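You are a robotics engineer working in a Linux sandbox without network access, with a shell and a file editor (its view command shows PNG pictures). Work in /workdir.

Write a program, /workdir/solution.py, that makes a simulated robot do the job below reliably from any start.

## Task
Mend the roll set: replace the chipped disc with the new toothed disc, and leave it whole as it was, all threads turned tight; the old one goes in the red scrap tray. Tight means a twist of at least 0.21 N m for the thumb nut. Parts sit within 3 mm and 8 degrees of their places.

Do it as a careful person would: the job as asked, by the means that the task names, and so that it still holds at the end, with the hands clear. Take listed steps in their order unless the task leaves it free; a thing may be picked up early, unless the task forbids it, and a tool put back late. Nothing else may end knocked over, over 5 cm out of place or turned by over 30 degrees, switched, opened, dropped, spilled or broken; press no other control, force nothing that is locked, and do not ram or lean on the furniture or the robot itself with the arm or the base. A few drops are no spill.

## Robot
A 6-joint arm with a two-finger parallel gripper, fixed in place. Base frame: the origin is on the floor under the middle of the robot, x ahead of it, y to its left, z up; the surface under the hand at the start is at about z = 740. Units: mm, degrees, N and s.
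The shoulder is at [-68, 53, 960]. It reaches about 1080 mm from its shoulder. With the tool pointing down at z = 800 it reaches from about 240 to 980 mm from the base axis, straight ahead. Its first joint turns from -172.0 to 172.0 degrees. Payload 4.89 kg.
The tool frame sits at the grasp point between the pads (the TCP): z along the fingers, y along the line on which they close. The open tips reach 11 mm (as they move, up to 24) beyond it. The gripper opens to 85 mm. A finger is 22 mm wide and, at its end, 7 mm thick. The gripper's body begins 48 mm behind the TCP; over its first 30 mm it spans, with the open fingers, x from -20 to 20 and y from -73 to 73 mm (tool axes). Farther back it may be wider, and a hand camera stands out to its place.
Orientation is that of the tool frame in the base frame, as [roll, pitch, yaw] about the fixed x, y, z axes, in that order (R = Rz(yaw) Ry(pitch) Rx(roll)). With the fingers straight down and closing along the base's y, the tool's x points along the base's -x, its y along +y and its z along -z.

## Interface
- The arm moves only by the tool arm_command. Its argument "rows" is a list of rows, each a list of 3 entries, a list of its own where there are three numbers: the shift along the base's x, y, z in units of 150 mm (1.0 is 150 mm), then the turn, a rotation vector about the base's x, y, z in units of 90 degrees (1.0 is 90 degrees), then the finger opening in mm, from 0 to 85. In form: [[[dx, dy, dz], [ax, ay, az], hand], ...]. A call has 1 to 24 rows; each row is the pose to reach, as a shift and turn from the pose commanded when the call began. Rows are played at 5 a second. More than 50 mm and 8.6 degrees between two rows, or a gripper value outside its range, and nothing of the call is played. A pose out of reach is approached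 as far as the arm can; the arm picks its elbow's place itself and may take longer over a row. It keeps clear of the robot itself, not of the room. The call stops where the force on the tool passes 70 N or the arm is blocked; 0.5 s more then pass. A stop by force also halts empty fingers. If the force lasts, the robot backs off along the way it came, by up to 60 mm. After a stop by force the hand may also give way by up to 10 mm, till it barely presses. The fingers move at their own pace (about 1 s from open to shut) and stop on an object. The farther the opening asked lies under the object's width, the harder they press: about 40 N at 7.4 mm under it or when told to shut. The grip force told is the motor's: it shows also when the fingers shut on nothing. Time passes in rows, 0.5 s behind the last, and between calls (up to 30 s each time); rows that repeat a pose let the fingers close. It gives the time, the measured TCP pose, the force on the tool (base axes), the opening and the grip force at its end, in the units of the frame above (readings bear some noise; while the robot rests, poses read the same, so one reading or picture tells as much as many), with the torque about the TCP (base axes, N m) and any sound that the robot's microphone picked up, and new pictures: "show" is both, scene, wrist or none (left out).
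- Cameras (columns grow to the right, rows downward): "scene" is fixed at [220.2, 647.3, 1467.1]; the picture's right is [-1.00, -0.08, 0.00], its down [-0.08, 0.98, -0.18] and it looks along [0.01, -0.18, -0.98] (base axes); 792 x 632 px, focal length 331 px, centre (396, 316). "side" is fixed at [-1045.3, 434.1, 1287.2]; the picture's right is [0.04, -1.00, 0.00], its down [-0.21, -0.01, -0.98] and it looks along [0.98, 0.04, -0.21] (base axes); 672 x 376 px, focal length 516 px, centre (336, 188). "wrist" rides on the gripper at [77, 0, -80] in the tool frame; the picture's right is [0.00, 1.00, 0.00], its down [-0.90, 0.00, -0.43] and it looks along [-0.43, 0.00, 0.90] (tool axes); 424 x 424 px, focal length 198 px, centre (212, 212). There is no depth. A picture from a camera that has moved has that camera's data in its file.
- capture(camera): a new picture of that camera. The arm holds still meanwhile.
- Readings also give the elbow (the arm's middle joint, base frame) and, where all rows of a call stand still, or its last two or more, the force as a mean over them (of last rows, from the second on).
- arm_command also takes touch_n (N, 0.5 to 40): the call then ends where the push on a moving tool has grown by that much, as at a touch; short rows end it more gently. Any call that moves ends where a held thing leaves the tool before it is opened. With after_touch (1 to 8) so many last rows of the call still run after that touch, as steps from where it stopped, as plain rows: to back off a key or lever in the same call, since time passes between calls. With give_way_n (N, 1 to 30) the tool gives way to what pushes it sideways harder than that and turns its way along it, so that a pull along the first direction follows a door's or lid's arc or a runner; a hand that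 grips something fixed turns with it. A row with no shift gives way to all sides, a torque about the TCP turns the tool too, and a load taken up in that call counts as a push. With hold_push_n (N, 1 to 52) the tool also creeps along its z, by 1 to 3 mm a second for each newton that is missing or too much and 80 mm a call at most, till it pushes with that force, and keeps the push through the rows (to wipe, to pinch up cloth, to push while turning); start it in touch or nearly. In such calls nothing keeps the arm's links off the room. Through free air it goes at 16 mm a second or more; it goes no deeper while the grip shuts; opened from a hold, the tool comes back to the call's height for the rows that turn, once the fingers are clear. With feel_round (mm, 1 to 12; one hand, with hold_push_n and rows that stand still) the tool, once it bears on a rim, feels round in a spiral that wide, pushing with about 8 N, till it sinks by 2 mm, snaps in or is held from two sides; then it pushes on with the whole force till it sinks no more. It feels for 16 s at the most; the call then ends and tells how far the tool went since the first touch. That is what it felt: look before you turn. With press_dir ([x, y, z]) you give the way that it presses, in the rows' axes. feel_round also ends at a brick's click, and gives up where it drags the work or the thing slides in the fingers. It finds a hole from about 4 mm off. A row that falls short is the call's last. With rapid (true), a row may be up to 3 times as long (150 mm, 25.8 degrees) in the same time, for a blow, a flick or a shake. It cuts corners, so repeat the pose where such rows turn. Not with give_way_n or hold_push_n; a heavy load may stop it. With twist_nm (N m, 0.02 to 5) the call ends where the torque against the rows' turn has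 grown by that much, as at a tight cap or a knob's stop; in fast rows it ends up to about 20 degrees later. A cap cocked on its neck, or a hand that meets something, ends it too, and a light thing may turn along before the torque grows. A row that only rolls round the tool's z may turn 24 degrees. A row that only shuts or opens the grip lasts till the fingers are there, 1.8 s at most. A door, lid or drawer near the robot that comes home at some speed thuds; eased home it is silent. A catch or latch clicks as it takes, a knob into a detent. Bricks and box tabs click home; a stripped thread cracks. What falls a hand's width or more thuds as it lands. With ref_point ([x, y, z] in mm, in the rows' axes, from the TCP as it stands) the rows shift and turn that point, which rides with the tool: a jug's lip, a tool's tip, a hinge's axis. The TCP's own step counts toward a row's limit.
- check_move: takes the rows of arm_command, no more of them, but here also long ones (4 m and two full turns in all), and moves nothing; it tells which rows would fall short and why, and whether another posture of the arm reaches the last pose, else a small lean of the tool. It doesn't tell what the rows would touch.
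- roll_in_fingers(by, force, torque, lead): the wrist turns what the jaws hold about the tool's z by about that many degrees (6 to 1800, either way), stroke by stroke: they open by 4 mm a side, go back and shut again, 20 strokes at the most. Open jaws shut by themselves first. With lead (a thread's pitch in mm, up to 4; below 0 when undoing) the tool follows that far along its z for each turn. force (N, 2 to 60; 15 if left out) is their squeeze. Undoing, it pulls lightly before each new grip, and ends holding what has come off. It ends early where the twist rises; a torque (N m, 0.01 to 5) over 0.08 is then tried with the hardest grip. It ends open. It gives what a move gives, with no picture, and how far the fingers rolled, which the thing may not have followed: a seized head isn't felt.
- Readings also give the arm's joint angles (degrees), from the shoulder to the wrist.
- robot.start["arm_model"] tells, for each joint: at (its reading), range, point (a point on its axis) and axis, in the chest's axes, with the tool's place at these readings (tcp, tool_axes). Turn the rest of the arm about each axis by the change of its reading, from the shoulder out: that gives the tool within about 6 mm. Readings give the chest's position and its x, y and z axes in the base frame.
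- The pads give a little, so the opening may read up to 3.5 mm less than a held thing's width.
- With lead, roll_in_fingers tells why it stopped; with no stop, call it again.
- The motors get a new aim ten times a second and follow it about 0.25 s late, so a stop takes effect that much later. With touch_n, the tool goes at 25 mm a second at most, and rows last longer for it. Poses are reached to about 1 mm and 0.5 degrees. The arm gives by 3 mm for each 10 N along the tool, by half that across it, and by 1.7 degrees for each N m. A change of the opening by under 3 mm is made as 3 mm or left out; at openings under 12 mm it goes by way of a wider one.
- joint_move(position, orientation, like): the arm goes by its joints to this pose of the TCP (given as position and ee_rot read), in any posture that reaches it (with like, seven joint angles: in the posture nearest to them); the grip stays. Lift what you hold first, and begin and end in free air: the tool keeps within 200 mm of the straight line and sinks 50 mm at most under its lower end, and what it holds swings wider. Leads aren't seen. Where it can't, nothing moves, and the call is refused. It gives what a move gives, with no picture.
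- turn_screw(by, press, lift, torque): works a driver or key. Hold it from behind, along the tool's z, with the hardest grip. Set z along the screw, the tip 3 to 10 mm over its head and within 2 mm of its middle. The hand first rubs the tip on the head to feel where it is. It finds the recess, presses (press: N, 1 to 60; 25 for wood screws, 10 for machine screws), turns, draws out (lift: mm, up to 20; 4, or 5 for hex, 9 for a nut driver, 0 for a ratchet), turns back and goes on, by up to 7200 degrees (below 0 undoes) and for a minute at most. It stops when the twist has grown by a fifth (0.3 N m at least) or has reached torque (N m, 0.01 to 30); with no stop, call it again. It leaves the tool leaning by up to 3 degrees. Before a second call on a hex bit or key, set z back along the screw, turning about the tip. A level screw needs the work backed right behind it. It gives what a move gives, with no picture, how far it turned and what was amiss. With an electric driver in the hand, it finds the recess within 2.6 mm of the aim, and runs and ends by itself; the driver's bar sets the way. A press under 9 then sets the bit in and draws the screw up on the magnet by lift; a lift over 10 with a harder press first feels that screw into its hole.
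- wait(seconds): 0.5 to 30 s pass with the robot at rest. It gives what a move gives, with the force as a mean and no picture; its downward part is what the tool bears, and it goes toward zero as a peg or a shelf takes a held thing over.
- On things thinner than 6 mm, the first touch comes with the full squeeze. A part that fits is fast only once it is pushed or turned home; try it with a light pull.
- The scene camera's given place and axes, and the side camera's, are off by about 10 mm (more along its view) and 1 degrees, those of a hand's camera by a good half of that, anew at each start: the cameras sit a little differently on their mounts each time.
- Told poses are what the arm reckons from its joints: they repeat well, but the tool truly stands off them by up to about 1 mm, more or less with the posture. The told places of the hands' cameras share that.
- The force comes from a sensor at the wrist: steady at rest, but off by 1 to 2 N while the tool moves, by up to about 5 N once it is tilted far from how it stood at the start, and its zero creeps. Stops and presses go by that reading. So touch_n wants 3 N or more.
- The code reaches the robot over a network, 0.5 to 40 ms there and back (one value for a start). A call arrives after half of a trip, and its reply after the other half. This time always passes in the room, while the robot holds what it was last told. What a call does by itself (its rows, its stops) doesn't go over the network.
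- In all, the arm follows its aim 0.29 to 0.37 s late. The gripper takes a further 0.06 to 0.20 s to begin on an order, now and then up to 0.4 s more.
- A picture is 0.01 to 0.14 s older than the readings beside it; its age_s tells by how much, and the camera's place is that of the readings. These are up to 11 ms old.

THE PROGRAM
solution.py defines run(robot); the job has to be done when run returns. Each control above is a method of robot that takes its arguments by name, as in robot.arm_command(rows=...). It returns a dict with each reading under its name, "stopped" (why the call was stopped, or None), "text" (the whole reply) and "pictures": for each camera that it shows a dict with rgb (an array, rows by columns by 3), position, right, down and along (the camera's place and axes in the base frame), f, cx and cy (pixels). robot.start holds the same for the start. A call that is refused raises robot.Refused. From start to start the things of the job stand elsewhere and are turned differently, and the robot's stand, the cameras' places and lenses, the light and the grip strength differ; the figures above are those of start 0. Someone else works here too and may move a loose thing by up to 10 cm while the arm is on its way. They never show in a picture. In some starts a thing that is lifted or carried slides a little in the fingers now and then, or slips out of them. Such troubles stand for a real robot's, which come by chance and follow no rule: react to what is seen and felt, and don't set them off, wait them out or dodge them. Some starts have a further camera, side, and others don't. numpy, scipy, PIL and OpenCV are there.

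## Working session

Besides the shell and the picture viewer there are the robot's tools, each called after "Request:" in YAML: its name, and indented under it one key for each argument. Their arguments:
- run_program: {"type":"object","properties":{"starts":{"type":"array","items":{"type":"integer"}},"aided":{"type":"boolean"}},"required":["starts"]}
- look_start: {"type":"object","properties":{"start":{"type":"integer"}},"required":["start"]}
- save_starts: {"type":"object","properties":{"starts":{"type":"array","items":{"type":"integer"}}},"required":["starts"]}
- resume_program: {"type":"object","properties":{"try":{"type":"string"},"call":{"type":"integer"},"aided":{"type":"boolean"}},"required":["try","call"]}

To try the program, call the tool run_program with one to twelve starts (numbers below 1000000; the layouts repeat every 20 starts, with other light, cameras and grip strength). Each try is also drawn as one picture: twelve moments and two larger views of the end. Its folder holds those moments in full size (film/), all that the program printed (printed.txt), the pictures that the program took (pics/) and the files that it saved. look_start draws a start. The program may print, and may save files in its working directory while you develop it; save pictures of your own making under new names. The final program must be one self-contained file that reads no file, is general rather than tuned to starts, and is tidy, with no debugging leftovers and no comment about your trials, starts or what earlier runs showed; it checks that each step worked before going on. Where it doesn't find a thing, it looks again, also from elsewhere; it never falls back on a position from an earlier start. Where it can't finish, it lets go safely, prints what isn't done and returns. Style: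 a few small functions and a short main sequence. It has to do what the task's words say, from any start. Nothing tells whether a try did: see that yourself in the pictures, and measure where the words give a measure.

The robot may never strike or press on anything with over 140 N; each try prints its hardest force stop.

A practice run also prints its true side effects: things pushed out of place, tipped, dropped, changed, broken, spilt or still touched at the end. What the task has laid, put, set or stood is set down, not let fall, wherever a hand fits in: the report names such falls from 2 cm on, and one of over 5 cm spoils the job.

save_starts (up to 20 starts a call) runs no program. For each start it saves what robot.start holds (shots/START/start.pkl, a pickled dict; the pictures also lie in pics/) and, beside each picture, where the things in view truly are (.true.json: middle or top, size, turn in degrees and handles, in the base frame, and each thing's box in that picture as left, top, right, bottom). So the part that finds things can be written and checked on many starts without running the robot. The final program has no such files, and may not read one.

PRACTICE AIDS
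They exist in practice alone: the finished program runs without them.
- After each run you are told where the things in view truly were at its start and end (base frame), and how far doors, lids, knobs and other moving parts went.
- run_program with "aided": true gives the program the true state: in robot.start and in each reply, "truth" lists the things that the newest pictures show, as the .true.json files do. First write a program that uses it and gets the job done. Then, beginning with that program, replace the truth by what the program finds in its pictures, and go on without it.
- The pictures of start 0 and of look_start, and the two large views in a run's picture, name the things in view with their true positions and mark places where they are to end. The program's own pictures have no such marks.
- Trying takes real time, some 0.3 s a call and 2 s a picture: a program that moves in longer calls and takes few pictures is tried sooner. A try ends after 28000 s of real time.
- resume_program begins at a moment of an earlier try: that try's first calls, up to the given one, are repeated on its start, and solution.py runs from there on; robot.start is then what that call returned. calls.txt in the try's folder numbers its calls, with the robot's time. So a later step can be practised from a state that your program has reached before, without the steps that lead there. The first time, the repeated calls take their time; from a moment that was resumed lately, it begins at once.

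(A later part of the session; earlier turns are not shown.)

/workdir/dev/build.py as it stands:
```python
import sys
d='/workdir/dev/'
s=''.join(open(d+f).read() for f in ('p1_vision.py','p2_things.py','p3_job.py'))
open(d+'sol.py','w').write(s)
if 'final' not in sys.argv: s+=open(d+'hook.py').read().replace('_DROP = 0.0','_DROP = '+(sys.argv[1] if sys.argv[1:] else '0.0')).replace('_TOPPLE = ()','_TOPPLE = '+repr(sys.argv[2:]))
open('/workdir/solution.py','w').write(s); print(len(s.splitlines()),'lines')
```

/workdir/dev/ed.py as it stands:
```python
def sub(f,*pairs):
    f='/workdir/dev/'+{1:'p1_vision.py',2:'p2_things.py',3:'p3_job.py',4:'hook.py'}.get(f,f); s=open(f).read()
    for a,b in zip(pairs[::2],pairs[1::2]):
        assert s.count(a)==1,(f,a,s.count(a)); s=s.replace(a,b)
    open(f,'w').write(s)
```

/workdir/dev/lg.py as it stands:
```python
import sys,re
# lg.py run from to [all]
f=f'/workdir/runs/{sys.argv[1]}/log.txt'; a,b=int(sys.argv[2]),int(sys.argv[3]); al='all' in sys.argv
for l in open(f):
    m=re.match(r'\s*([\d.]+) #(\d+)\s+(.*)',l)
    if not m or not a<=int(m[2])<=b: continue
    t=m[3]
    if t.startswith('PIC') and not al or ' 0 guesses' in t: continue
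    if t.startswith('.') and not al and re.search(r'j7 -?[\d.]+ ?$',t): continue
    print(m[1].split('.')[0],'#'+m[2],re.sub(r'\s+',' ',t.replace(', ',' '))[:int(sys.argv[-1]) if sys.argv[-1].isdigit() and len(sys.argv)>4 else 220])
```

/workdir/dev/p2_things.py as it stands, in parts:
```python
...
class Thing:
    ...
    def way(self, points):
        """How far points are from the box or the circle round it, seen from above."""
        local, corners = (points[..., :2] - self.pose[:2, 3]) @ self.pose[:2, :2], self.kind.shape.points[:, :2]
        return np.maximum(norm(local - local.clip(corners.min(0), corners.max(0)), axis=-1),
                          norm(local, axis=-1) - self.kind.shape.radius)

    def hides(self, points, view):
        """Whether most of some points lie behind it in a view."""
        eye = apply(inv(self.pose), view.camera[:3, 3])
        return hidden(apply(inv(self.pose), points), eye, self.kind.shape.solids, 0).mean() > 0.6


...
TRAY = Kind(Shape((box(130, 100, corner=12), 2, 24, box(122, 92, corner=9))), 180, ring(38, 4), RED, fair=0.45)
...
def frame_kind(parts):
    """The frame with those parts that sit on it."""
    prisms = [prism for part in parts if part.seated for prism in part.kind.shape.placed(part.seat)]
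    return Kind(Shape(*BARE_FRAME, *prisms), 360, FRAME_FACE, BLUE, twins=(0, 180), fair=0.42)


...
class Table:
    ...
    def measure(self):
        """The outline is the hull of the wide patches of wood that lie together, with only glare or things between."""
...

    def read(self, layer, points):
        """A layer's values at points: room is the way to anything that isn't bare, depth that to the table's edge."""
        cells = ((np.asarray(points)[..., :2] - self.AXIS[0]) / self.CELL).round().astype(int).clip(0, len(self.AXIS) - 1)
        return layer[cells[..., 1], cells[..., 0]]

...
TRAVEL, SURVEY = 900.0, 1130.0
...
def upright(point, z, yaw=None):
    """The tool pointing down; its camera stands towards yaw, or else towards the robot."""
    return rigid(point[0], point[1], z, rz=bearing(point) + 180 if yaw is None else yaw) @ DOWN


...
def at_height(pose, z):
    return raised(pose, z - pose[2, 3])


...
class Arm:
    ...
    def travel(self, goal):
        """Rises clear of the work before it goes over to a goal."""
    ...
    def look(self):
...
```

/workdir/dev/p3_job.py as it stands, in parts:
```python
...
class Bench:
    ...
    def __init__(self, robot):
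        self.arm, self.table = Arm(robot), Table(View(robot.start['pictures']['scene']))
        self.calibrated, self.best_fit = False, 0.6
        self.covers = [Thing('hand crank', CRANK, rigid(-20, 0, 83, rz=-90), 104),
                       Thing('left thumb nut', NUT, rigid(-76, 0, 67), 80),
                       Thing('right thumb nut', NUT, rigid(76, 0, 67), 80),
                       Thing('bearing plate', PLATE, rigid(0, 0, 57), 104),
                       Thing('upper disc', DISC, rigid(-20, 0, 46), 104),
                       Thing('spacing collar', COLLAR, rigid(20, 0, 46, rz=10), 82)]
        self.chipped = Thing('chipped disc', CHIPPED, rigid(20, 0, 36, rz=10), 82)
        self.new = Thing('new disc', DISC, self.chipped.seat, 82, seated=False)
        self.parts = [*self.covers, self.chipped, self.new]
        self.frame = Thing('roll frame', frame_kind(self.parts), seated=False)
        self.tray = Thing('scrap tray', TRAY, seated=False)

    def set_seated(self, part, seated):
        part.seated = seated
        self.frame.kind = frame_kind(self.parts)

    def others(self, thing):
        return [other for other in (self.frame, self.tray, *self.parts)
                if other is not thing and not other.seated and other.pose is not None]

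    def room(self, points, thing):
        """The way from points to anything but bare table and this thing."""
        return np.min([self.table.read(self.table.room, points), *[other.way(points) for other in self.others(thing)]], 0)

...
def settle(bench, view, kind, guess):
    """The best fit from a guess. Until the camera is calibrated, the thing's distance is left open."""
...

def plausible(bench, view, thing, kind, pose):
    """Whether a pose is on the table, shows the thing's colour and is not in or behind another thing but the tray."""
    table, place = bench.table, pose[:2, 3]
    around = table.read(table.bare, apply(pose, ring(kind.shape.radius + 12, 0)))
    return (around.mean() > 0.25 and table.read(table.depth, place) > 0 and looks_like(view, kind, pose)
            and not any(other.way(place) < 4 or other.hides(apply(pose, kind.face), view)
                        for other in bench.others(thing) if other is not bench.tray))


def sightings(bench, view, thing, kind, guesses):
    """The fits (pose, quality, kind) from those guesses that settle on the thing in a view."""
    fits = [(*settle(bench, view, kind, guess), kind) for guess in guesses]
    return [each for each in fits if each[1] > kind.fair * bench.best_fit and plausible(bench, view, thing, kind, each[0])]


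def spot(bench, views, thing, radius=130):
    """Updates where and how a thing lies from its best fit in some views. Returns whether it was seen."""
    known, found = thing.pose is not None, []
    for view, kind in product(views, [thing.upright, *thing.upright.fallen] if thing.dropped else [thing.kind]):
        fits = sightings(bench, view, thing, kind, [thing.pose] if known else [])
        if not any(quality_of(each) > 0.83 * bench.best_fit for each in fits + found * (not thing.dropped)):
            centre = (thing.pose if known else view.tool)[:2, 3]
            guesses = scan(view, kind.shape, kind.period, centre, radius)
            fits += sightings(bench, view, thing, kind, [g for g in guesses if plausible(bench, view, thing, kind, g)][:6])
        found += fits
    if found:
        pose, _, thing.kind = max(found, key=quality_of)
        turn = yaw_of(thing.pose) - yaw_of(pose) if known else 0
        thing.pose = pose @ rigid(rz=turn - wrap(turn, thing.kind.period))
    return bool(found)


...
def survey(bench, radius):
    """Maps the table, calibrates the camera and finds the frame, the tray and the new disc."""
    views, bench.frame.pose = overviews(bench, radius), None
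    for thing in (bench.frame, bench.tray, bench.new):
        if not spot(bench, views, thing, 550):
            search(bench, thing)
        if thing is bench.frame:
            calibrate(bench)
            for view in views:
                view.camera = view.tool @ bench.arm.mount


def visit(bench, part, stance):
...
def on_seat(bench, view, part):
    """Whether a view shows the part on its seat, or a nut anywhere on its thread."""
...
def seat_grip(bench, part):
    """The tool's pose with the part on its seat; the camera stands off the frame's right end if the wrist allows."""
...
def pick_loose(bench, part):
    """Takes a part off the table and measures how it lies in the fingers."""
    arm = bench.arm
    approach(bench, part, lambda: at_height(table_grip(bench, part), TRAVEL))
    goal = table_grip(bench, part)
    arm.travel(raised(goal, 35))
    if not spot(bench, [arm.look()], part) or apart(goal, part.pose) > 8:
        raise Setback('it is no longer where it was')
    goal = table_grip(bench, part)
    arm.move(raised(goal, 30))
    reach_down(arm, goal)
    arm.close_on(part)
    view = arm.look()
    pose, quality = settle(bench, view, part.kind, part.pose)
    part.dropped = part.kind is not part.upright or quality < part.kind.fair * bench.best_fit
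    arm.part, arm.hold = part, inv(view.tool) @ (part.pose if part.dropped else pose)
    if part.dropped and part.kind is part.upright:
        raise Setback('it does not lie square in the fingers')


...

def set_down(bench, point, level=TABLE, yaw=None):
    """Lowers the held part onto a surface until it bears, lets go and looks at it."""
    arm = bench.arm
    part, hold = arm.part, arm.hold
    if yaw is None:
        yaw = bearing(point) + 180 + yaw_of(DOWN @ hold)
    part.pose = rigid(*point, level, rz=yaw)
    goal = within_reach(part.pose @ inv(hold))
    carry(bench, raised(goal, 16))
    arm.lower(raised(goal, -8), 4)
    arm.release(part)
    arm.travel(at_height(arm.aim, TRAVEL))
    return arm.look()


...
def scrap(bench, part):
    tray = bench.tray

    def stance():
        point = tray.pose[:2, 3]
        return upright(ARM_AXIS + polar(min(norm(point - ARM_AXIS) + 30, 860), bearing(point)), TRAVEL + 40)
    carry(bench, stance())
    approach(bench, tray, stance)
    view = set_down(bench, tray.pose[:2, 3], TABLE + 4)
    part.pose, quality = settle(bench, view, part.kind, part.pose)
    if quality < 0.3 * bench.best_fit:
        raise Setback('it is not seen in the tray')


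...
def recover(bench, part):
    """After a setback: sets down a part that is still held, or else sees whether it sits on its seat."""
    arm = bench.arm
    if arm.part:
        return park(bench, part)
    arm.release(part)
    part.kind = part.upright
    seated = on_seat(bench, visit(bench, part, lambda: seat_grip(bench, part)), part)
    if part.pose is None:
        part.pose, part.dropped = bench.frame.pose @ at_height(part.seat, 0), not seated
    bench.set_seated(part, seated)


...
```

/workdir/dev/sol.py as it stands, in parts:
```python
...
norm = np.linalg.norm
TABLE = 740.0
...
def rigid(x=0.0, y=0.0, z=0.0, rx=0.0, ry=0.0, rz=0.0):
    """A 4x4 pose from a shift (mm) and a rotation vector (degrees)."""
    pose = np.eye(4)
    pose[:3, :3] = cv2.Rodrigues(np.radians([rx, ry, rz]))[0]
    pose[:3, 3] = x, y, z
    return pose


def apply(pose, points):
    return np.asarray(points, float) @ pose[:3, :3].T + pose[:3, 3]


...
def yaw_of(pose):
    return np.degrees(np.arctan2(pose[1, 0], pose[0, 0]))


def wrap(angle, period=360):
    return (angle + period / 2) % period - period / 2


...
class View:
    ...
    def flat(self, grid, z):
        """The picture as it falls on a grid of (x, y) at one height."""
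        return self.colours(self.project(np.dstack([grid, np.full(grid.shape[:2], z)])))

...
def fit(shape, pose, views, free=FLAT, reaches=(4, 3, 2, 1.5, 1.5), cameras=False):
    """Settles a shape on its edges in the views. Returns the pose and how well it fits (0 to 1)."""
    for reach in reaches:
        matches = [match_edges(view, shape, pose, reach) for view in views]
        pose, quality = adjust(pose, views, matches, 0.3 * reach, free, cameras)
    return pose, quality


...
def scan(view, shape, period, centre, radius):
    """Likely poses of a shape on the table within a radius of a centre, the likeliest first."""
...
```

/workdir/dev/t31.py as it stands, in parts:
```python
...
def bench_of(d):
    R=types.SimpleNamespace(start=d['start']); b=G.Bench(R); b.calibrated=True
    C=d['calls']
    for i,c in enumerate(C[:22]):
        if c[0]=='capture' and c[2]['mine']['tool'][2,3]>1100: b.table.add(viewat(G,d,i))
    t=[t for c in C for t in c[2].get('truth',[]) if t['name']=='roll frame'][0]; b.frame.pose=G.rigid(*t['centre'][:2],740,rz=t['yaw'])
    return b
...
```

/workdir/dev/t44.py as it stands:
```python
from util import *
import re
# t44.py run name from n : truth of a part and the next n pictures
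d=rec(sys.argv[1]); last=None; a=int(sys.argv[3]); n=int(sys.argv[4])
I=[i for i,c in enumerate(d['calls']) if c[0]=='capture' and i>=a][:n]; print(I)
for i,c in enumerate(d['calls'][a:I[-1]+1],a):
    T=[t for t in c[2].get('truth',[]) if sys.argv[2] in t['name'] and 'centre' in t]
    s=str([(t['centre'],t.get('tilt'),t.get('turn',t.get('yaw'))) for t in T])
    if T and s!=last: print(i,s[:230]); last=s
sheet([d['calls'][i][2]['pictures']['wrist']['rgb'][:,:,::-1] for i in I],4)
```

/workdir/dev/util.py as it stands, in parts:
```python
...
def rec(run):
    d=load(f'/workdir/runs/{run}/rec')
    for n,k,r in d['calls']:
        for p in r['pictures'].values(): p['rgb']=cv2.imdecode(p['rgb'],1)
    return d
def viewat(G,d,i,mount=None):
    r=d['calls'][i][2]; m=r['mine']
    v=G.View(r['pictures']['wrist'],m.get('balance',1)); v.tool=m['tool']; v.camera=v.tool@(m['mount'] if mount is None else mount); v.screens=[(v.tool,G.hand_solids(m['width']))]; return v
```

View /workdir/v/a.jpg

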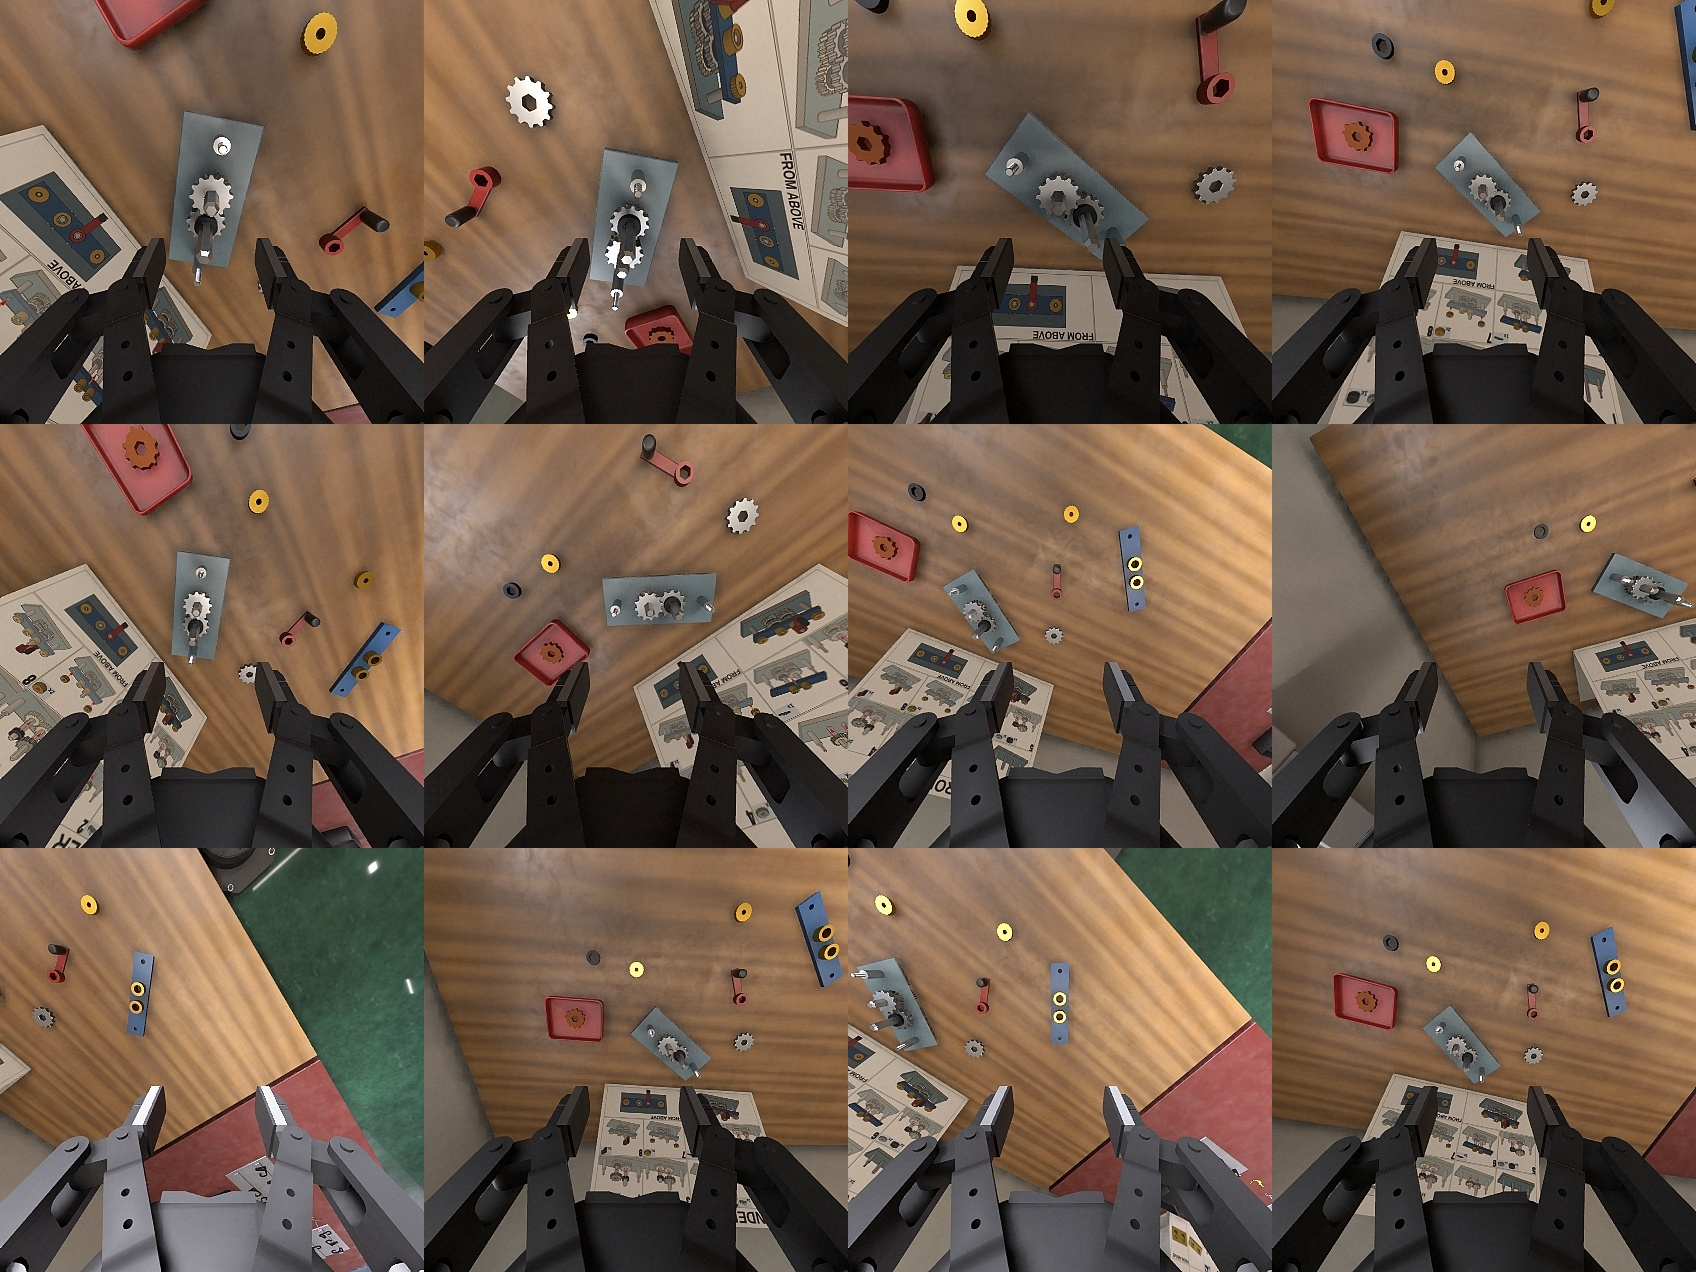

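```bash
cd /workdir/dev; cat > e.py <<'E'
from ed import sub
sub(2,'''        """How far points are from the box or the circle round it, seen from above."""
        local, corners = (points[..., :2] - self.pose[:2, 3]) @ self.pose[:2, :2], self.kind.shape.points[:, :2]
        return np.maximum(norm(local - local.clip(corners.min(0), corners.max(0)), axis=-1),
                          norm(local, axis=-1) - self.kind.shape.radius)
''','''        """How far points are from the box or the circle round it, or from the tray's wall, seen from above."""
        local, corners = (points[..., :2] - self.pose[:2, 3]) @ self.pose[:2, :2], self.kind.shape.points[:, :2]
        outside = norm(local - local.clip(corners.min(0), corners.max(0)), axis=-1)
        if self.kind is TRAY:
            return np.maximum(outside, (corners.max(0) - 4 - abs(local)).min(-1))
        return np.maximum(outside, norm(local, axis=-1) - self.kind.shape.radius)
''','twins=(0, 180), fair=0.42)','twins=(0, 180), fair=0.6)',
'''    def read(self, layer, points):
''','''    def omit(self, thing):
        """Counts the place of a thing as bare, since the thing is kept track of by itself."""
        self.bare |= ndimage.binary_fill_holes(thing.way(self.GRID) < 20)
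        self.measure()

    def read(self, layer, points):
''')
sub(3,'''    """Whether a pose is on the table, shows the thing's colour and is not in or behind another thing but the tray."""
''','''    """Whether a pose is on the table and shows the thing's colour; a part is not in or behind another thing."""
''','''            and not any(other.way(place) < 4 or other.hides(apply(pose, kind.face), view)
                        for other in bench.others(thing) if other is not bench.tray))
''','''            and not any(other.way(place) < 4 or other.hides(apply(pose, kind.face), view) for other in others))
''','''    table, place = bench.table, pose[:2, 3]
''','''    table, place, others = bench.table, pose[:2, 3], bench.others(thing) if thing in bench.parts else []
''','''def plausible(''','''def perched(view, kind, guess):
    """The fit of a part that leans on something or lies in the tray, as a level pose. It counts for less."""
    sight = (view.camera - guess)[:3, 3]
    pose, quality = fit(kind.shape, rigid(*sight * (TABLE + 5 - guess[2, 3]) / sight[2]) @ guess, [view], range(6))
    return rigid(*pose[:3, 3], rz=yaw_of(pose)), 0.75 * quality * (pose[2, 2] > 0.87 and 1 < pose[2, 3] - TABLE < 15)


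def plausible(''','''    fits = [(*settle(bench, view, kind, guess), kind) for guess in guesses]
''','''    fits = [(*settle(bench, view, kind, guess), kind) for guess in guesses]
    fits += [(*perched(view, kind, guess), kind) for guess in guesses if thing.dropped and kind is thing.upright]
''','''        thing.pose = pose @ rigid(rz=turn - wrap(turn, thing.kind.period))
''','''        thing.pose = pose @ rigid(rz=turn - wrap(turn, 180 if thing is bench.frame else thing.kind.period))
''','''                view.camera = view.tool @ bench.arm.mount
''','''                view.camera = view.tool @ bench.arm.mount
    bench.table.omit(bench.tray)
''','''    pose, quality = settle(bench, view, part.kind, part.pose)
    part.dropped = part.kind''','''    pose, quality = settle(bench, view, part.kind, at_height(part.pose, TABLE))
    part.dropped = part.kind''')
E
python3 e.py; python3 build.py; cat t31.py | head -30; grep -h -B200 "= calibrate" ../runs/01[789]*/log.txt ../runs/02*/log.txt | grep -o "sightings roll frame 1 guesses 0\.[0-9]*" | awk '{print $NF}' | sort -n | awk '{a[NR]=$1} END{for(i=1;i<=NR;i+=int(NR/40)) printf a[i]" "}'
```

```text
1272 lines
from util import *
import sol as G, time, types
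def bench_of(d):
    R=types.SimpleNamespace(start=d['start']); b=G.Bench(R); b.calibrated=True
    C=d['calls']
    for i,c in enumerate(C[:22]):
        if c[0]=='capture' and c[2]['mine']['tool'][2,3]>1100: b.table.add(viewat(G,d,i))
    t=[t for c in C for t in c[2].get('truth',[]) if t['name']=='roll frame'][0]; b.frame.pose=G.rigid(*t['centre'][:2],740,rz=t['yaw'])
    return b
if __name__=='__main__':
  import re
  for run,name,idx in (('018_start28','hand crank',(31,33,35,37,40,42)),('015_start16','left thumb nut',(77,81,84,88)),('015_start17','spacing collar',(358,361,363)),('018_start40','hand crank',(434,436,438,440)),('018_start38','spacing collar',(165,167,169)),('018_start38','left thumb nut',range(68,80)),('018_start40','left thumb nut',range(68,84)),('018_start35','right thumb nut',range(110,125))):
    d=rec(run); b=bench_of(d); b.best_fit=float(re.findall(r'best ([\d.]+)',open(f'/workdir/runs/{run}/log.txt').read())[-1])
    part=[p for p in b.parts if p.name==name][0]; part.dropped=True; [b.set_seated(p,False) for p in b.parts[:b.parts.index(part)+1]]
    for i in range(min(idx),max(idx)+1):
        if d['calls'][i][0]!='capture': continue
        v=viewat(G,d,i); T=[t for t in d['calls'][i][2]['truth'] if name.split()[-1] in t['name'] and 'centre' in t and t['centre'][2]<765]
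        if not T: continue
        t=min(T,key=lambda t:np.linalg.norm(t['centre'][:2]-v.tool[:2,3])); o=[]; t0=time.time()
        for k in (part.upright,*part.upright.fallen):
            f=G.sightings(b,v,part,k,[g for g in G.scan(v,k.shape,k.period,np.array(t['centre'][:2])+20,130) if G.plausible(b,v,part,k,g)][:6])
            if f: p,q,_=max(f,key=G.quality_of); o.append(f'{q/b.best_fit:.2f}@{np.linalg.norm(G.apply(p,(k.shape.points.min(0)+k.shape.points.max(0))/2)[:2]-t["centre"][:2]):.0f}')
            else: o.append('-')
        print(run,name,i,'h',round(v.tool[2,3]-740),'tilt',t['tilt'],o,round(time.time()-t0,1))
0.25 0.27 0.27 0.28 0.30 0.31 0.32 0.32 0.33 0.34 0.38 0.41 0.51 0.59 0.59 0.60 0.61 0.62 0.63 0.64 0.65 0.65 0.67 0.67 0.68 0.70 0.71 0.72 0.72 0.72 0.73 0.73 0.73 0.74 0.75 0.75 0.75 0.76 0.76 0.77 0.77 0.78 0.78 0.79 0.80 0.80 0.81 0.81 0.82 
```

```bash
cd /workdir/dev; cat > e.py <<'E'
from ed import sub
sub(3,'''    pose, quality = settle(bench, view, part.kind, at_height(part.pose, TABLE))
    part.dropped = part.kind is not part.upright or quality < part.kind.fair * bench.best_fit
''','''    pose, quality = settle(bench, view, part.kind, part.pose)
    part.dropped = part.kind is not part.upright or pose[2, 3] > TABLE + 0.5 or quality < part.kind.fair * bench.best_fit
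''')
E
python3 e.py; python3 build.py; cat > t46.py <<'E'
from t31 import *
import re
def setup(run,name,i0):
    d=rec(run); b=bench_of(d); b.best_fit=float(re.findall(r'best ([\d.]+)',open(f'/workdir/runs/{run}/log.txt').read())[-1])
    t=[t for c in d['calls'] for t in c[2].get('truth',[]) if t['name']=='scrap tray'][0]; b.tray.pose=G.rigid(*t['centre'][:2],740,rz=t['yaw']); b.table.omit(b.tray)
    part=[p for p in b.parts if p.name==name][0]; part.dropped=True; [b.set_seated(p,False) for p in b.parts[:b.parts.index(part)+1]]
    return d,b,part
for run,name,i0,n,at,extra in (('022_start42','chipped disc',200,5,(465,442),(461,400)),('022_start48','chipped disc',0,4,(738,401),None),('021_start47','right thumb nut',124,4,(375,490),(351,457))):
    if not i0: i0=int(re.findall(r'#(\d+) +DROP chipped',open(f'/workdir/runs/{run}/log.txt').read())[-1])+6
    d,b,part=setup(run,name,i0)
    if extra: b.new.pose=G.rigid(*extra,740)
    for i in [i for i,c in enumerate(d['calls']) if c[0]=='capture' and i>=i0][:n]:
        v=viewat(G,d,i); part.pose=G.rigid(at[0]+20,at[1]-15,740); part.kind=part.upright; o=[]
        for k in (part.upright,*part.upright.fallen):
            f=G.sightings(b,v,part,k,[g for g in G.scan(v,k.shape,k.period,part.pose[:2,3],130) if G.plausible(b,v,part,k,g)][:6])
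            if f: p,q,_=max(f,key=G.quality_of); o.append(f'{q/b.best_fit:.2f} {np.round(p[:3,3],1)}')
            else: o.append('-')
        print(run,i,round(v.tool[2,3]),o)
d,b,part=setup('022_start47','bearing plate',0); b.set_seated(part,False); b.set_seated(b.chipped,False); [b.set_seated(p,True) for p in(b.new,*b.covers[4:])]
for i in (614,616,618):
    v=viewat(G,d,i); print(i,[round(G.fit(b.frame.kind.shape,b.frame.pose@G.rigid(rz=r),[v])[1]/b.best_fit,2) for r in(0,180)])
E
python3 t46.py
```

```text
1272 lines
022_start42 200 900 ['0.57 [464.6 440.1 748. ]', '-']
022_start42 202 1019 ['0.60 [465.7 444.6 740. ]', '-']
022_start42 204 899 ['0.57 [464.5 440.3 747.3]', '-']
022_start42 206 1020 ['0.64 [465.8 443.9 740. ]', '-']
022_start42 208 900 ['0.57 [464.5 440.4 747.3]', '-']
022_start48 232 900 ['0.75 [738.3 400.1 740. ]', '-']
022_start48 234 1020 ['0.64 [739.9 401.5 740. ]', '-']
022_start48 236 1020 ['0.69 [739.3 402.1 740. ]', '-']
022_start48 238 1020 ['0.68 [739.3 401.3 740. ]', '-']
021_start47 124 900 ['1.14 [460.8 409.6 740. ]', '0.73 [457.6 413.4 740. ]', '1.10 [377.5 481.2 740. ]']
021_start47 126 1020 ['1.13 [377.2 481.  740. ]', '-', '1.06 [377.2 481.4 740. ]']
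021_start47 128 1020 ['1.24 [461.1 409.6 740. ]', '-', '1.02 [377.2 481.7 740. ]']
021_start47 130 1020 ['1.21 [376.9 481.5 740. ]', '0.70 [458.7 410.6 740. ]', '1.02 [377.  481.5 740. ]']
614 [0.55, 0.52]
616 [0.67, 0.63]
618 [0.7, 0.65]
```

```bash
cd /workdir/dev; cat > e.py <<'E'
from ed import sub
sub(3,'''    """The fit of a part that leans on something or lies in the tray, as a level pose. It counts for less."""
    sight = (view.camera - guess)[:3, 3]
    pose, quality = fit(kind.shape, rigid(*sight * (TABLE + 5 - guess[2, 3]) / sight[2]) @ guess, [view], range(6))
    return rigid(*pose[:3, 3], rz=yaw_of(pose)), 0.75 * quality * (pose[2, 2] > 0.87 and 1 < pose[2, 3] - TABLE < 15)
''','''    """The fit of a part that leans on something, as a level pose. It counts for less than that of one lying flat."""
    sight = (view.camera - guess)[:3, 3]
    pose, quality = fit(kind.shape, rigid(*5 * sight / sight[2]) @ guess, [view], range(6))
    return rigid(*pose[:3, 3], rz=yaw_of(pose)), 0.8 * quality * (0.87 < pose[2, 2] < 0.995 and 1 < pose[2, 3] - TABLE < 15)
''','''    fits = [(*settle(bench, view, kind, guess), kind) for guess in guesses]
''','''    if thing in bench.parts:
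        guesses = [at_height(guess, bench.level(guess[:2, 3])) for guess in guesses]
    fits = [(*settle(bench, view, kind, guess), kind) for guess in guesses]
''','''    def room(self, points, thing):
''','''    def level(self, point):
        """The height of the surface at a point: the table, or the tray's floor."""
        return TABLE + 4 * (norm(point - self.tray.pose[:2, 3]) < 60)

    def room(self, points, thing):
''','''def set_down(bench, point, level=TABLE, yaw=None):''','''def set_down(bench, point, yaw=None):''',
'''    part.pose = rigid(*point, level, rz=yaw)''','''    part.pose = rigid(*point, bench.level(point), rz=yaw)''',
'''set_down(bench, tray.pose[:2, 3], TABLE + 4)''','''set_down(bench, tray.pose[:2, 3])''',
'''    part.kind = part.upright
    seated = on_seat''','''    part.kind = part.upright
    arm.travel(at_height(seat_grip(bench, part), TRAVEL))
    bench.set_seated(part, part.seated or on_seat(bench, arm.look(), part))
    seated = on_seat''')
E
python3 e.py; python3 build.py 0.02; python3 t46.py | head -9
```

```text
1280 lines
022_start42 200 900 ['0.61 [464.6 440.1 748. ]', '-']
022_start42 202 1019 ['0.63 [464.6 441.  745.5]', '-']
022_start42 204 899 ['0.61 [464.5 440.3 747.3]', '-']
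022_start42 206 1020 ['0.64 [465.8 443.9 740. ]', '-']
022_start42 208 900 ['0.61 [464.5 440.4 747.3]', '-']
022_start48 232 900 ['0.82 [738.3 401.4 744. ]', '-']
022_start48 234 1020 ['0.64 [739.  400.9 744. ]', '-']
022_start48 236 1020 ['0.70 [738.9 401.2 744. ]', '-']
022_start48 238 1020 ['0.68 [738.3 401.3 744. ]', '-']
```

Request:
run_program:
  starts: [45,48,51,52]
  aided: true

```text
start 45: the program ran to its end; ended at 962 s after 568 calls; force stops 0; side effects: none; picture: runs/023_start45/film.png
truly, at the start (base frame, mm): roll frame middle [427.0, 606.0, 792.0], turned -77.0 degrees; drive gear middle [423.0, 626.0, 761.0], turned -77.0 degrees; drive gear middle [432.0, 587.0, 761.0], turned -67.0 degrees; toothed disc middle [423.0, 626.0, 771.0], turned -77.0 degrees; spacing collar middle [432.0, 587.0, 771.0], turned -67.0 degrees; spacing collar middle [423.0, 626.0, 781.0], turned -77.0 degrees; toothed disc middle [239.0, 585.0, 745.0], turned 96.0 degrees; toothed disc middle [423.0, 626.0, 791.0], turned -77.0 degrees; spacing collar middle [432.0, 587.0, 791.0], turned -67.0 degrees; bearing plate middle [427.0, 606.0, 810.0], turned -77.0 degrees; hand crank middle [396.0, 619.0, 842.0], turned -77.0 degrees; thumb nut middle [410.0, 680.0, 814.0], turned -77.0 degrees; thumb nut middle [445.0, 532.0, 814.0], turned -77.0 degrees; chipped disc middle [432.0, 587.0, 781.0], turned -67.0 degrees; red scrap tray top [605.0, 473.0, 744.0], turned -36.0 degrees; leaflet middle [593.0, 761.0, 873.0], turned -47.0 degrees
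truly, at the end (base frame, mm): roll frame middle [427.0, 606.0, 792.0], turned -77.0 degrees; drive gear middle [423.0, 625.0, 761.0], turned -77.0 degrees; drive gear middle [432.0, 586.0, 761.0], turned -67.0 degrees; toothed disc middle [423.0, 625.0, 771.0], turned -77.0 degrees; spacing collar middle [432.0, 586.0, 771.0], turned -67.0 degrees; spacing collar middle [423.0, 625.0, 781.0], turned -77.0 degrees; toothed disc middle [432.0, 586.0, 781.0], turned 173.0 degrees; toothed disc middle [423.0, 625.0, 791.0], turned -137.0 degrees; spacing collar middle [432.0, 587.0, 791.0], turned -68.0 degrees; bearing plate middle [428.0, 606.0, 810.0], turned 103.0 degrees; hand crank middle [411.0, 342.0, 760.0], turned -45.0 degrees; thumb nut middle [233.0, 696.0, 755.0], turned 155.0 degrees; thumb nut middle [444.0, 532.0, 814.0], turned -73.0 degrees; chipped disc middle [606.0, 472.0, 749.0], turned -139.0 degrees; red scrap tray top [605.0, 473.0, 744.0], turned -36.0 degrees; leaflet middle [593.0, 761.0, 873.0], turned -47.0 degrees
hand crank: it slipped from the fingers; trying again
right thumb nut: it slipped from the fingers; trying again
bearing plate: it slipped from the fingers; trying again
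spacing collar: it slipped from the fingers; trying again
left thumb nut: it does not lie square in the fingers; trying again
left thumb nut: it slipped from the fingers; trying again
left thumb nut: it slipped from the fingers; trying again
left thumb nut: it is no longer where it was; trying again
left thumb nut: it is no longer where it was; trying again
left thumb nut: it is no longer where it was; trying again
left thumb nut: it is no longer where it was; trying again
left thumb nut: it is no longer where it was; trying again
Stopped: the left thumb nut could not be moved. Not done: install the left thumb nut, install the hand crank
end t 962.2 cpu 131

start 48: the program ran to its end; ended at 1151 s after 635 calls; force stops 0; side effects: none; picture: runs/023_start48/film.png
truly, at the start (base frame, mm): roll frame middle [560.0, 532.0, 792.0], turned -89.0 degrees; drive gear middle [560.0, 552.0, 761.0], turned -89.0 degrees; drive gear middle [561.0, 512.0, 761.0], turned -79.0 degrees; toothed disc middle [560.0, 552.0, 771.0], turned -89.0 degrees; spacing collar middle [561.0, 512.0, 771.0], turned -79.0 degrees; spacing collar middle [560.0, 552.0, 781.0], turned -89.0 degrees; toothed disc middle [377.0, 629.0, 745.0], turned -90.0 degrees; toothed disc middle [560.0, 552.0, 791.0], turned -89.0 degrees; spacing collar middle [561.0, 512.0, 791.0], turned -79.0 degrees; bearing plate middle [560.0, 532.0, 810.0], turned -89.0 degrees; hand crank middle [532.0, 551.0, 842.0], turned -89.0 degrees; thumb nut middle [558.0, 608.0, 814.0], turned -89.0 degrees; thumb nut middle [562.0, 456.0, 814.0], turned -89.0 degrees; chipped disc middle [561.0, 512.0, 781.0], turned -79.0 degrees; red scrap tray top [716.0, 390.0, 744.0], turned -25.0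 degrees
truly, at the end (base frame, mm): roll frame middle [560.0, 532.0, 792.0], turned -89.0 degrees; drive gear middle [560.0, 552.0, 761.0], turned -89.0 degrees; drive gear middle [560.0, 512.0, 761.0], turned -79.0 degrees; toothed disc middle [560.0, 552.0, 771.0], turned -89.0 degrees; spacing collar middle [560.0, 512.0, 771.0], turned -79.0 degrees; spacing collar middle [560.0, 552.0, 781.0], turned -89.0 degrees; toothed disc middle [561.0, 512.0, 781.0], turned -80.0 degrees; toothed disc middle [450.0, 370.0, 745.0], turned -137.0 degrees; spacing collar middle [521.0, 489.0, 770.0], turned 14.0 degrees; bearing plate middle [220.0, 530.0, 753.0], turned -107.0 degrees; hand crank middle [364.0, 429.0, 760.0], turned -36.0 degrees; thumb nut middle [422.0, 525.0, 747.0], turned -92.0 degrees; thumb nut middle [560.0, 340.0, 747.0], turned -42.0 degrees; chipped disc middle [717.0, 390.0, 749.0], turned -149.0 degrees; leaflet middle [621.0, 795.0, 873.0], turned -30.0 degrees
left thumb nut: it slipped from the fingers; trying again
right thumb nut: it slipped from the fingers; trying again
right thumb nut: it slipped from the fingers; trying again
right thumb nut: it is no longer where it was; trying again
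right thumb nut: it slipped from the fingers; trying again
bearing plate: it slipped from the fingers; trying again
bearing plate: it does not lie square in the fingers; trying again
new disc: it is no longer where it was; trying again
new disc: it slipped from the fingers; trying again
new disc: it slipped from the fingers; trying again
spacing collar: it slipped from the fingers; trying again
spacing collar: the spacing collar is not seen from close by; trying again
spacing collar: it is no longer where it was; trying again
spacing collar: the spacing collar is not seen from close by; trying again
spacing collar: the spacing collar is not seen from close by; trying again
spacing collar: the spacing collar is not seen from close by; trying again
spacing collar: it is no longer where it was; trying again
spacing collar: the spacing collar is not seen from close by; trying again
spacing collar: the spacing collar is not seen from close by; trying again
spacing collar: the spacing collar is not seen from close by; trying again
Stopped: the spacing collar could not be moved. Not done: install the spacing collar, install the upper disc, install the bearing plate, install the right thumb nut, install the left thumb nut, install the hand crank
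end t 1150.8 cpu 234

start 51: the program ran to its end; ended at 912 s after 461 calls; force stops 0; side effects: none; picture: runs/023_start51/film.png
truly, at the start (base frame, mm): roll frame middle [598.0, 460.0, 792.0], turned -57.0 degrees; drive gear middle [588.0, 477.0, 761.0], turned -57.0 degrees; drive gear middle [609.0, 443.0, 761.0], turned -47.0 degrees; toothed disc middle [588.0, 477.0, 771.0], turned -57.0 degrees; spacing collar middle [609.0, 443.0, 771.0], turned -47.0 degrees; spacing collar middle [588.0, 477.0, 781.0], turned -57.0 degrees; toothed disc middle [372.0, 414.0, 745.0], turned -104.0 degrees; toothed disc middle [588.0, 477.0, 791.0], turned -57.0 degrees; spacing collar middle [609.0, 443.0, 791.0], turned -47.0 degrees; bearing plate middle [598.0, 460.0, 810.0], turned -57.0 degrees; hand crank middle [565.0, 462.0, 842.0], turned -57.0 degrees; thumb nut middle [557.0, 524.0, 814.0], turned -57.0 degrees; thumb nut middle [640.0, 396.0, 814.0], turned -57.0 degrees; chipped disc middle [609.0, 443.0, 781.0], turned -47.0 degrees; red scrap tray top [871.0, 374.0, 744.0], turned -24.0 degrees
truly, at the end (base frame, mm): roll frame middle [598.0, 460.0, 792.0], turned -57.0 degrees; drive gear middle [588.0, 477.0, 761.0], turned -57.0 degrees; drive gear middle [609.0, 443.0, 761.0], turned -47.0 degrees; toothed disc middle [588.0, 477.0, 771.0], turned -57.0 degrees; spacing collar middle [609.0, 443.0, 771.0], turned -47.0 degrees; spacing collar middle [588.0, 477.0, 781.0], turned -57.0 degrees; toothed disc middle [372.0, 414.0, 745.0], turned -104.0 degrees; toothed disc middle [570.0, 230.0, 745.0], turned -159.0 degrees; spacing collar middle [556.0, 526.0, 802.0], turned -46.0 degrees; bearing plate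 middle [370.0, 600.0, 753.0], turned -117.0 degrees; hand crank middle [468.0, 285.0, 760.0], turned -54.0 degrees; thumb nut middle [480.0, 410.0, 747.0], turned -129.0 degrees; thumb nut middle [670.0, 280.0, 747.0], turned -138.0 degrees; chipped disc middle [609.0, 443.0, 781.0], turned -47.0 degrees; red scrap tray top [871.0, 374.0, 744.0], turned -24.0 degrees; leaflet middle [743.0, 701.0, 873.0], turned -42.0 degrees
hand crank: it slipped from the fingers; trying again
hand crank: it slipped from the fingers; trying again
hand crank: it slipped from the fingers; trying again
bearing plate: it slipped from the fingers; trying again
bearing plate: it slipped from the fingers; trying again
upper disc: it slipped from the fingers; trying again
spacing collar: it slipped from the fingers; trying again
spacing collar: the fingers met something on their way down; trying again
spacing collar: the fingers met something on their way down; trying again
spacing collar: it is no longer where it was; trying again
spacing collar: it is no longer where it was; trying again
spacing collar: it is no longer where it was; trying again
spacing collar: it is no longer where it was; trying again
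spacing collar: it is no longer where it was; trying again
spacing collar: it is no longer where it was; trying again
spacing collar: it is no longer where it was; trying again
Stopped: the spacing collar could not be moved. Not done: park the spacing collar, scrap the chipped disc, install the new disc, install the spacing collar, install the upper disc, install the bearing plate, install the right thumb nut, install the left thumb nut, install the hand crank
end t 912.4 cpu 207

start 52: the program ran to its end; ended at 868 s after 450 calls; force stops 0; side effects: none; picture: runs/023_start52/film.png
truly, at the start (base frame, mm): roll frame middle [425.0, 535.0, 792.0], turned -35.0 degrees; drive gear middle [409.0, 547.0, 761.0], turned -35.0 degrees; drive gear middle [442.0, 524.0, 761.0], turned -25.0 degrees; toothed disc middle [409.0, 547.0, 771.0], turned -35.0 degrees; spacing collar middle [409.0, 547.0, 781.0], turned -35.0 degrees; toothed disc middle [309.0, 727.0, 745.0], turned -69.0 degrees; toothed disc middle [409.0, 547.0, 791.0], turned -35.0 degrees; bearing plate middle [425.0, 535.0, 810.0], turned -35.0 degrees; hand crank middle [393.0, 524.0, 842.0], turned -35.0 degrees; thumb nut middle [363.0, 579.0, 814.0], turned -35.0 degrees; thumb nut middle [488.0, 492.0, 814.0], turned -35.0 degrees; chipped disc middle [442.0, 524.0, 781.0], turned -25.0 degrees; red scrap tray top [648.0, 396.0, 744.0], turned -57.0 degrees; scrap tray middle [648.0, 396.0, 752.0], turned -57.0 degrees
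truly, at the end (base frame, mm): roll frame middle [425.0, 535.0, 792.0], turned -35.0 degrees; drive gear middle [409.0, 547.0, 761.0], turned -35.0 degrees; drive gear middle [442.0, 524.0, 761.0], turned -25.0 degrees; toothed disc middle [409.0, 547.0, 771.0], turned -35.0 degrees; spacing collar middle [409.0, 547.0, 781.0], turned -35.0 degrees; toothed disc middle [309.0, 727.0, 745.0], turned -69.0 degrees; toothed disc middle [420.0, 371.0, 745.0], turned -134.0 degrees; spacing collar middle [692.0, -140.0, 752.0], turned 51.0 degrees; bearing plate middle [129.0, 670.0, 753.0], turned -96.0 degrees; hand crank middle [183.0, 474.0, 760.0], turned -15.0 degrees; thumb nut middle [340.0, 440.0, 747.0], turned -107.0 degrees; thumb nut middle [529.0, 310.0, 747.0], turned -118.0 degrees; chipped disc middle [442.0, 524.0, 781.0], turned -25.0 degrees; red scrap tray top [648.0, 396.0, 744.0], turned -57.0 degrees; leaflet middle [650.0, 827.0, 873.0], turned -46.0 degrees
bearing plate: it slipped from the fingers; trying again
upper disc: it slipped from the fingers; trying again
upper disc: it slipped from the fingers; trying again
upper disc: the fingers did not close on it; trying again
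upper disc: it slipped from the fingers; trying again
spacing collar: it slipped from the fingers; trying again
spacing collar: the spacing collar is not seen from close by; trying again
spacing collar: it is no longer where it was; trying again
spacing collar: the spacing collar is not seen from close by; trying again
spacing collar: it is no longer where it was; trying again
spacing collar: the spacing collar is not seen from close by; trying again
spacing collar: the spacing collar is not seen from close by; trying again
spacing collar: the spacing collar is not seen from close by; trying again
spacing collar: the fingers met something on their way down; trying again
spacing collar: it is no longer where it was; trying again
Stopped: the spacing collar could not be moved. Not done: park the spacing collar, scrap the chipped disc, install the new disc, install the spacing collar, install the upper disc, install the bearing plate, install the right thumb nut, install the left thumb nut, install the hand crank
end t 867.9 cpu 189
```

```bash
cd /workdir/dev; for s in 45:left 52:spacing; do r=023_start${s%:*}; N=$(grep "DROP ${s#*:}" ../runs/$r/log.txt | tail -1 | sed 's/.*#\([0-9]*\).*/\1/'); echo == $r $N; grep -o "best.*" ../runs/$r/log.txt; python3 lg.py $r $N $((N+50)) 150 | grep -v "last moved\|roll frame\|> recover\|on_seat\|> pick" | cut -c1-130 | uniq | head -32; done; python3 t44.py 023_start45 nut $(grep "DROP left" ../runs/023_start45/log.txt | tail -1 | sed 's/.*#\([0-9]*\).*/\1/') 12 | cut -c1-150 | head -20
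```

```text
== 023_start45 508
best 0.63
880 #508 DROP left thumb nut [304.3 697.6 838.0]
882 #509 . 4 [304.3 697.6 838.0] [-179.8 0.0 -75.7] F [1.4 -0.2 -0.5] T -0.03 w 41.2 0.0 j7 -44.0 the held thing left the tool
882 #509 !! SETBACK install it slipped from the fingers
888 #517 = sightings left thumb nut 6 guesses K0 0.53 [ 226.01 694.09 740. -120.35]
892 #519 = sightings left thumb nut 1 guesses K0 0.43 [ 229.27 690.93 740. -112.27]
892 #519 = sightings left thumb nut 6 guesses K0 0.55 [ 231.47 690.19 740. -116.47]
895 #522 !! SETBACK pick_loose it is no longer where it was
907 #530 = sightings left thumb nut 1 guesses K0 0.54 [ 230.34 690.8 740. -114.03]
910 #533 !! SETBACK pick_loose it is no longer where it was
921 #541 = sightings left thumb nut 1 guesses K0 0.56 [ 231.53 690.41 740. -115.22]
925 #544 !! SETBACK pick_loose it is no longer where it was
936 #552 = sightings left thumb nut 1 guesses K0 0.52 [ 231.61 690.23 740. -115.65]
936 #552 = sightings left thumb nut 6 guesses K0 0.52 [ 231.63 690.27 740. -115.32] 0.44 [234.54 696.92 740. 66.07]
940 #555 !! SETBACK pick_loose it is no longer where it was
== 023_start52 247
best 0.79
459 #247 > park spacing collar
459 #247 DROP spacing collar [345.7 561.6 880.9]
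461 #248 . 6 [345.7 561.6 880.9] [-179.9 -0.1 -25.1] F [0.1 0.1 0.3] T 0.0 w 40.0 0.1 j7 -104.1 the held thing left the tool
461 #248 !! SETBACK park it slipped from the fingers
469 #256 > search spacing collar
480 #262 = sightings spacing collar 6 guesses K0 0.68 [401.26 806.59 740. -28.11] 0.68 [388.04 813.67 740. 151.9 ]
485 #264 = sightings spacing collar 6 guesses K0 0.85 [ 445.88 764.95 740. -125.06] 0.85 [ 442.44 767.34 740. -124.7 ]
490 #266 = sightings spacing collar 6 guesses K0 0.66 [417.72 868.09 740. -16.68] 0.63 [413.33 850.73 740. -14.73]
495 #268 = sightings spacing collar 6 guesses K0 0.67 [ 429.82 901.39 740. -128.69] 0.61 [441.08 912.18 740. 46.44]
502 #270 = sightings spacing collar 6 guesses K0 0.65 [400.5 848.71 740. 134.41] 0.59 [411.13 838.35 740. -43.6 ]
502 #270 !! SETBACK pick_loose the spacing collar is not seen from close by
513 #277 = sightings spacing collar 1 guesses K0 0.71 [398.85 846.67 740. 149.62]
519 #280 !! SETBACK pick_loose it is no longer where it was
537 #289 = sightings spacing collar 6 guesses K0 0.62 [420.47 865.32 740. 131.32] 0.60 [419.63 844.27 740. -48.89]
541 #291 > search spacing collar
548 #293 = sightings spacing collar 1 guesses K0 0.67 [411.64 866.45 740. 160.66]
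552 #295 > search spacing collar
559 #297 = sightings spacing collar 6 guesses K0 0.62 [404.04 618.63 740. 54.3 ]
[512, 514, 516, 518, 521, 525, 527, 529, 532, 536, 538, 540]
508 [([233.0, 696.0, 755.0], 90, 155.0), ([444.0, 532.0, 814.0], 0, -73.0)]
```

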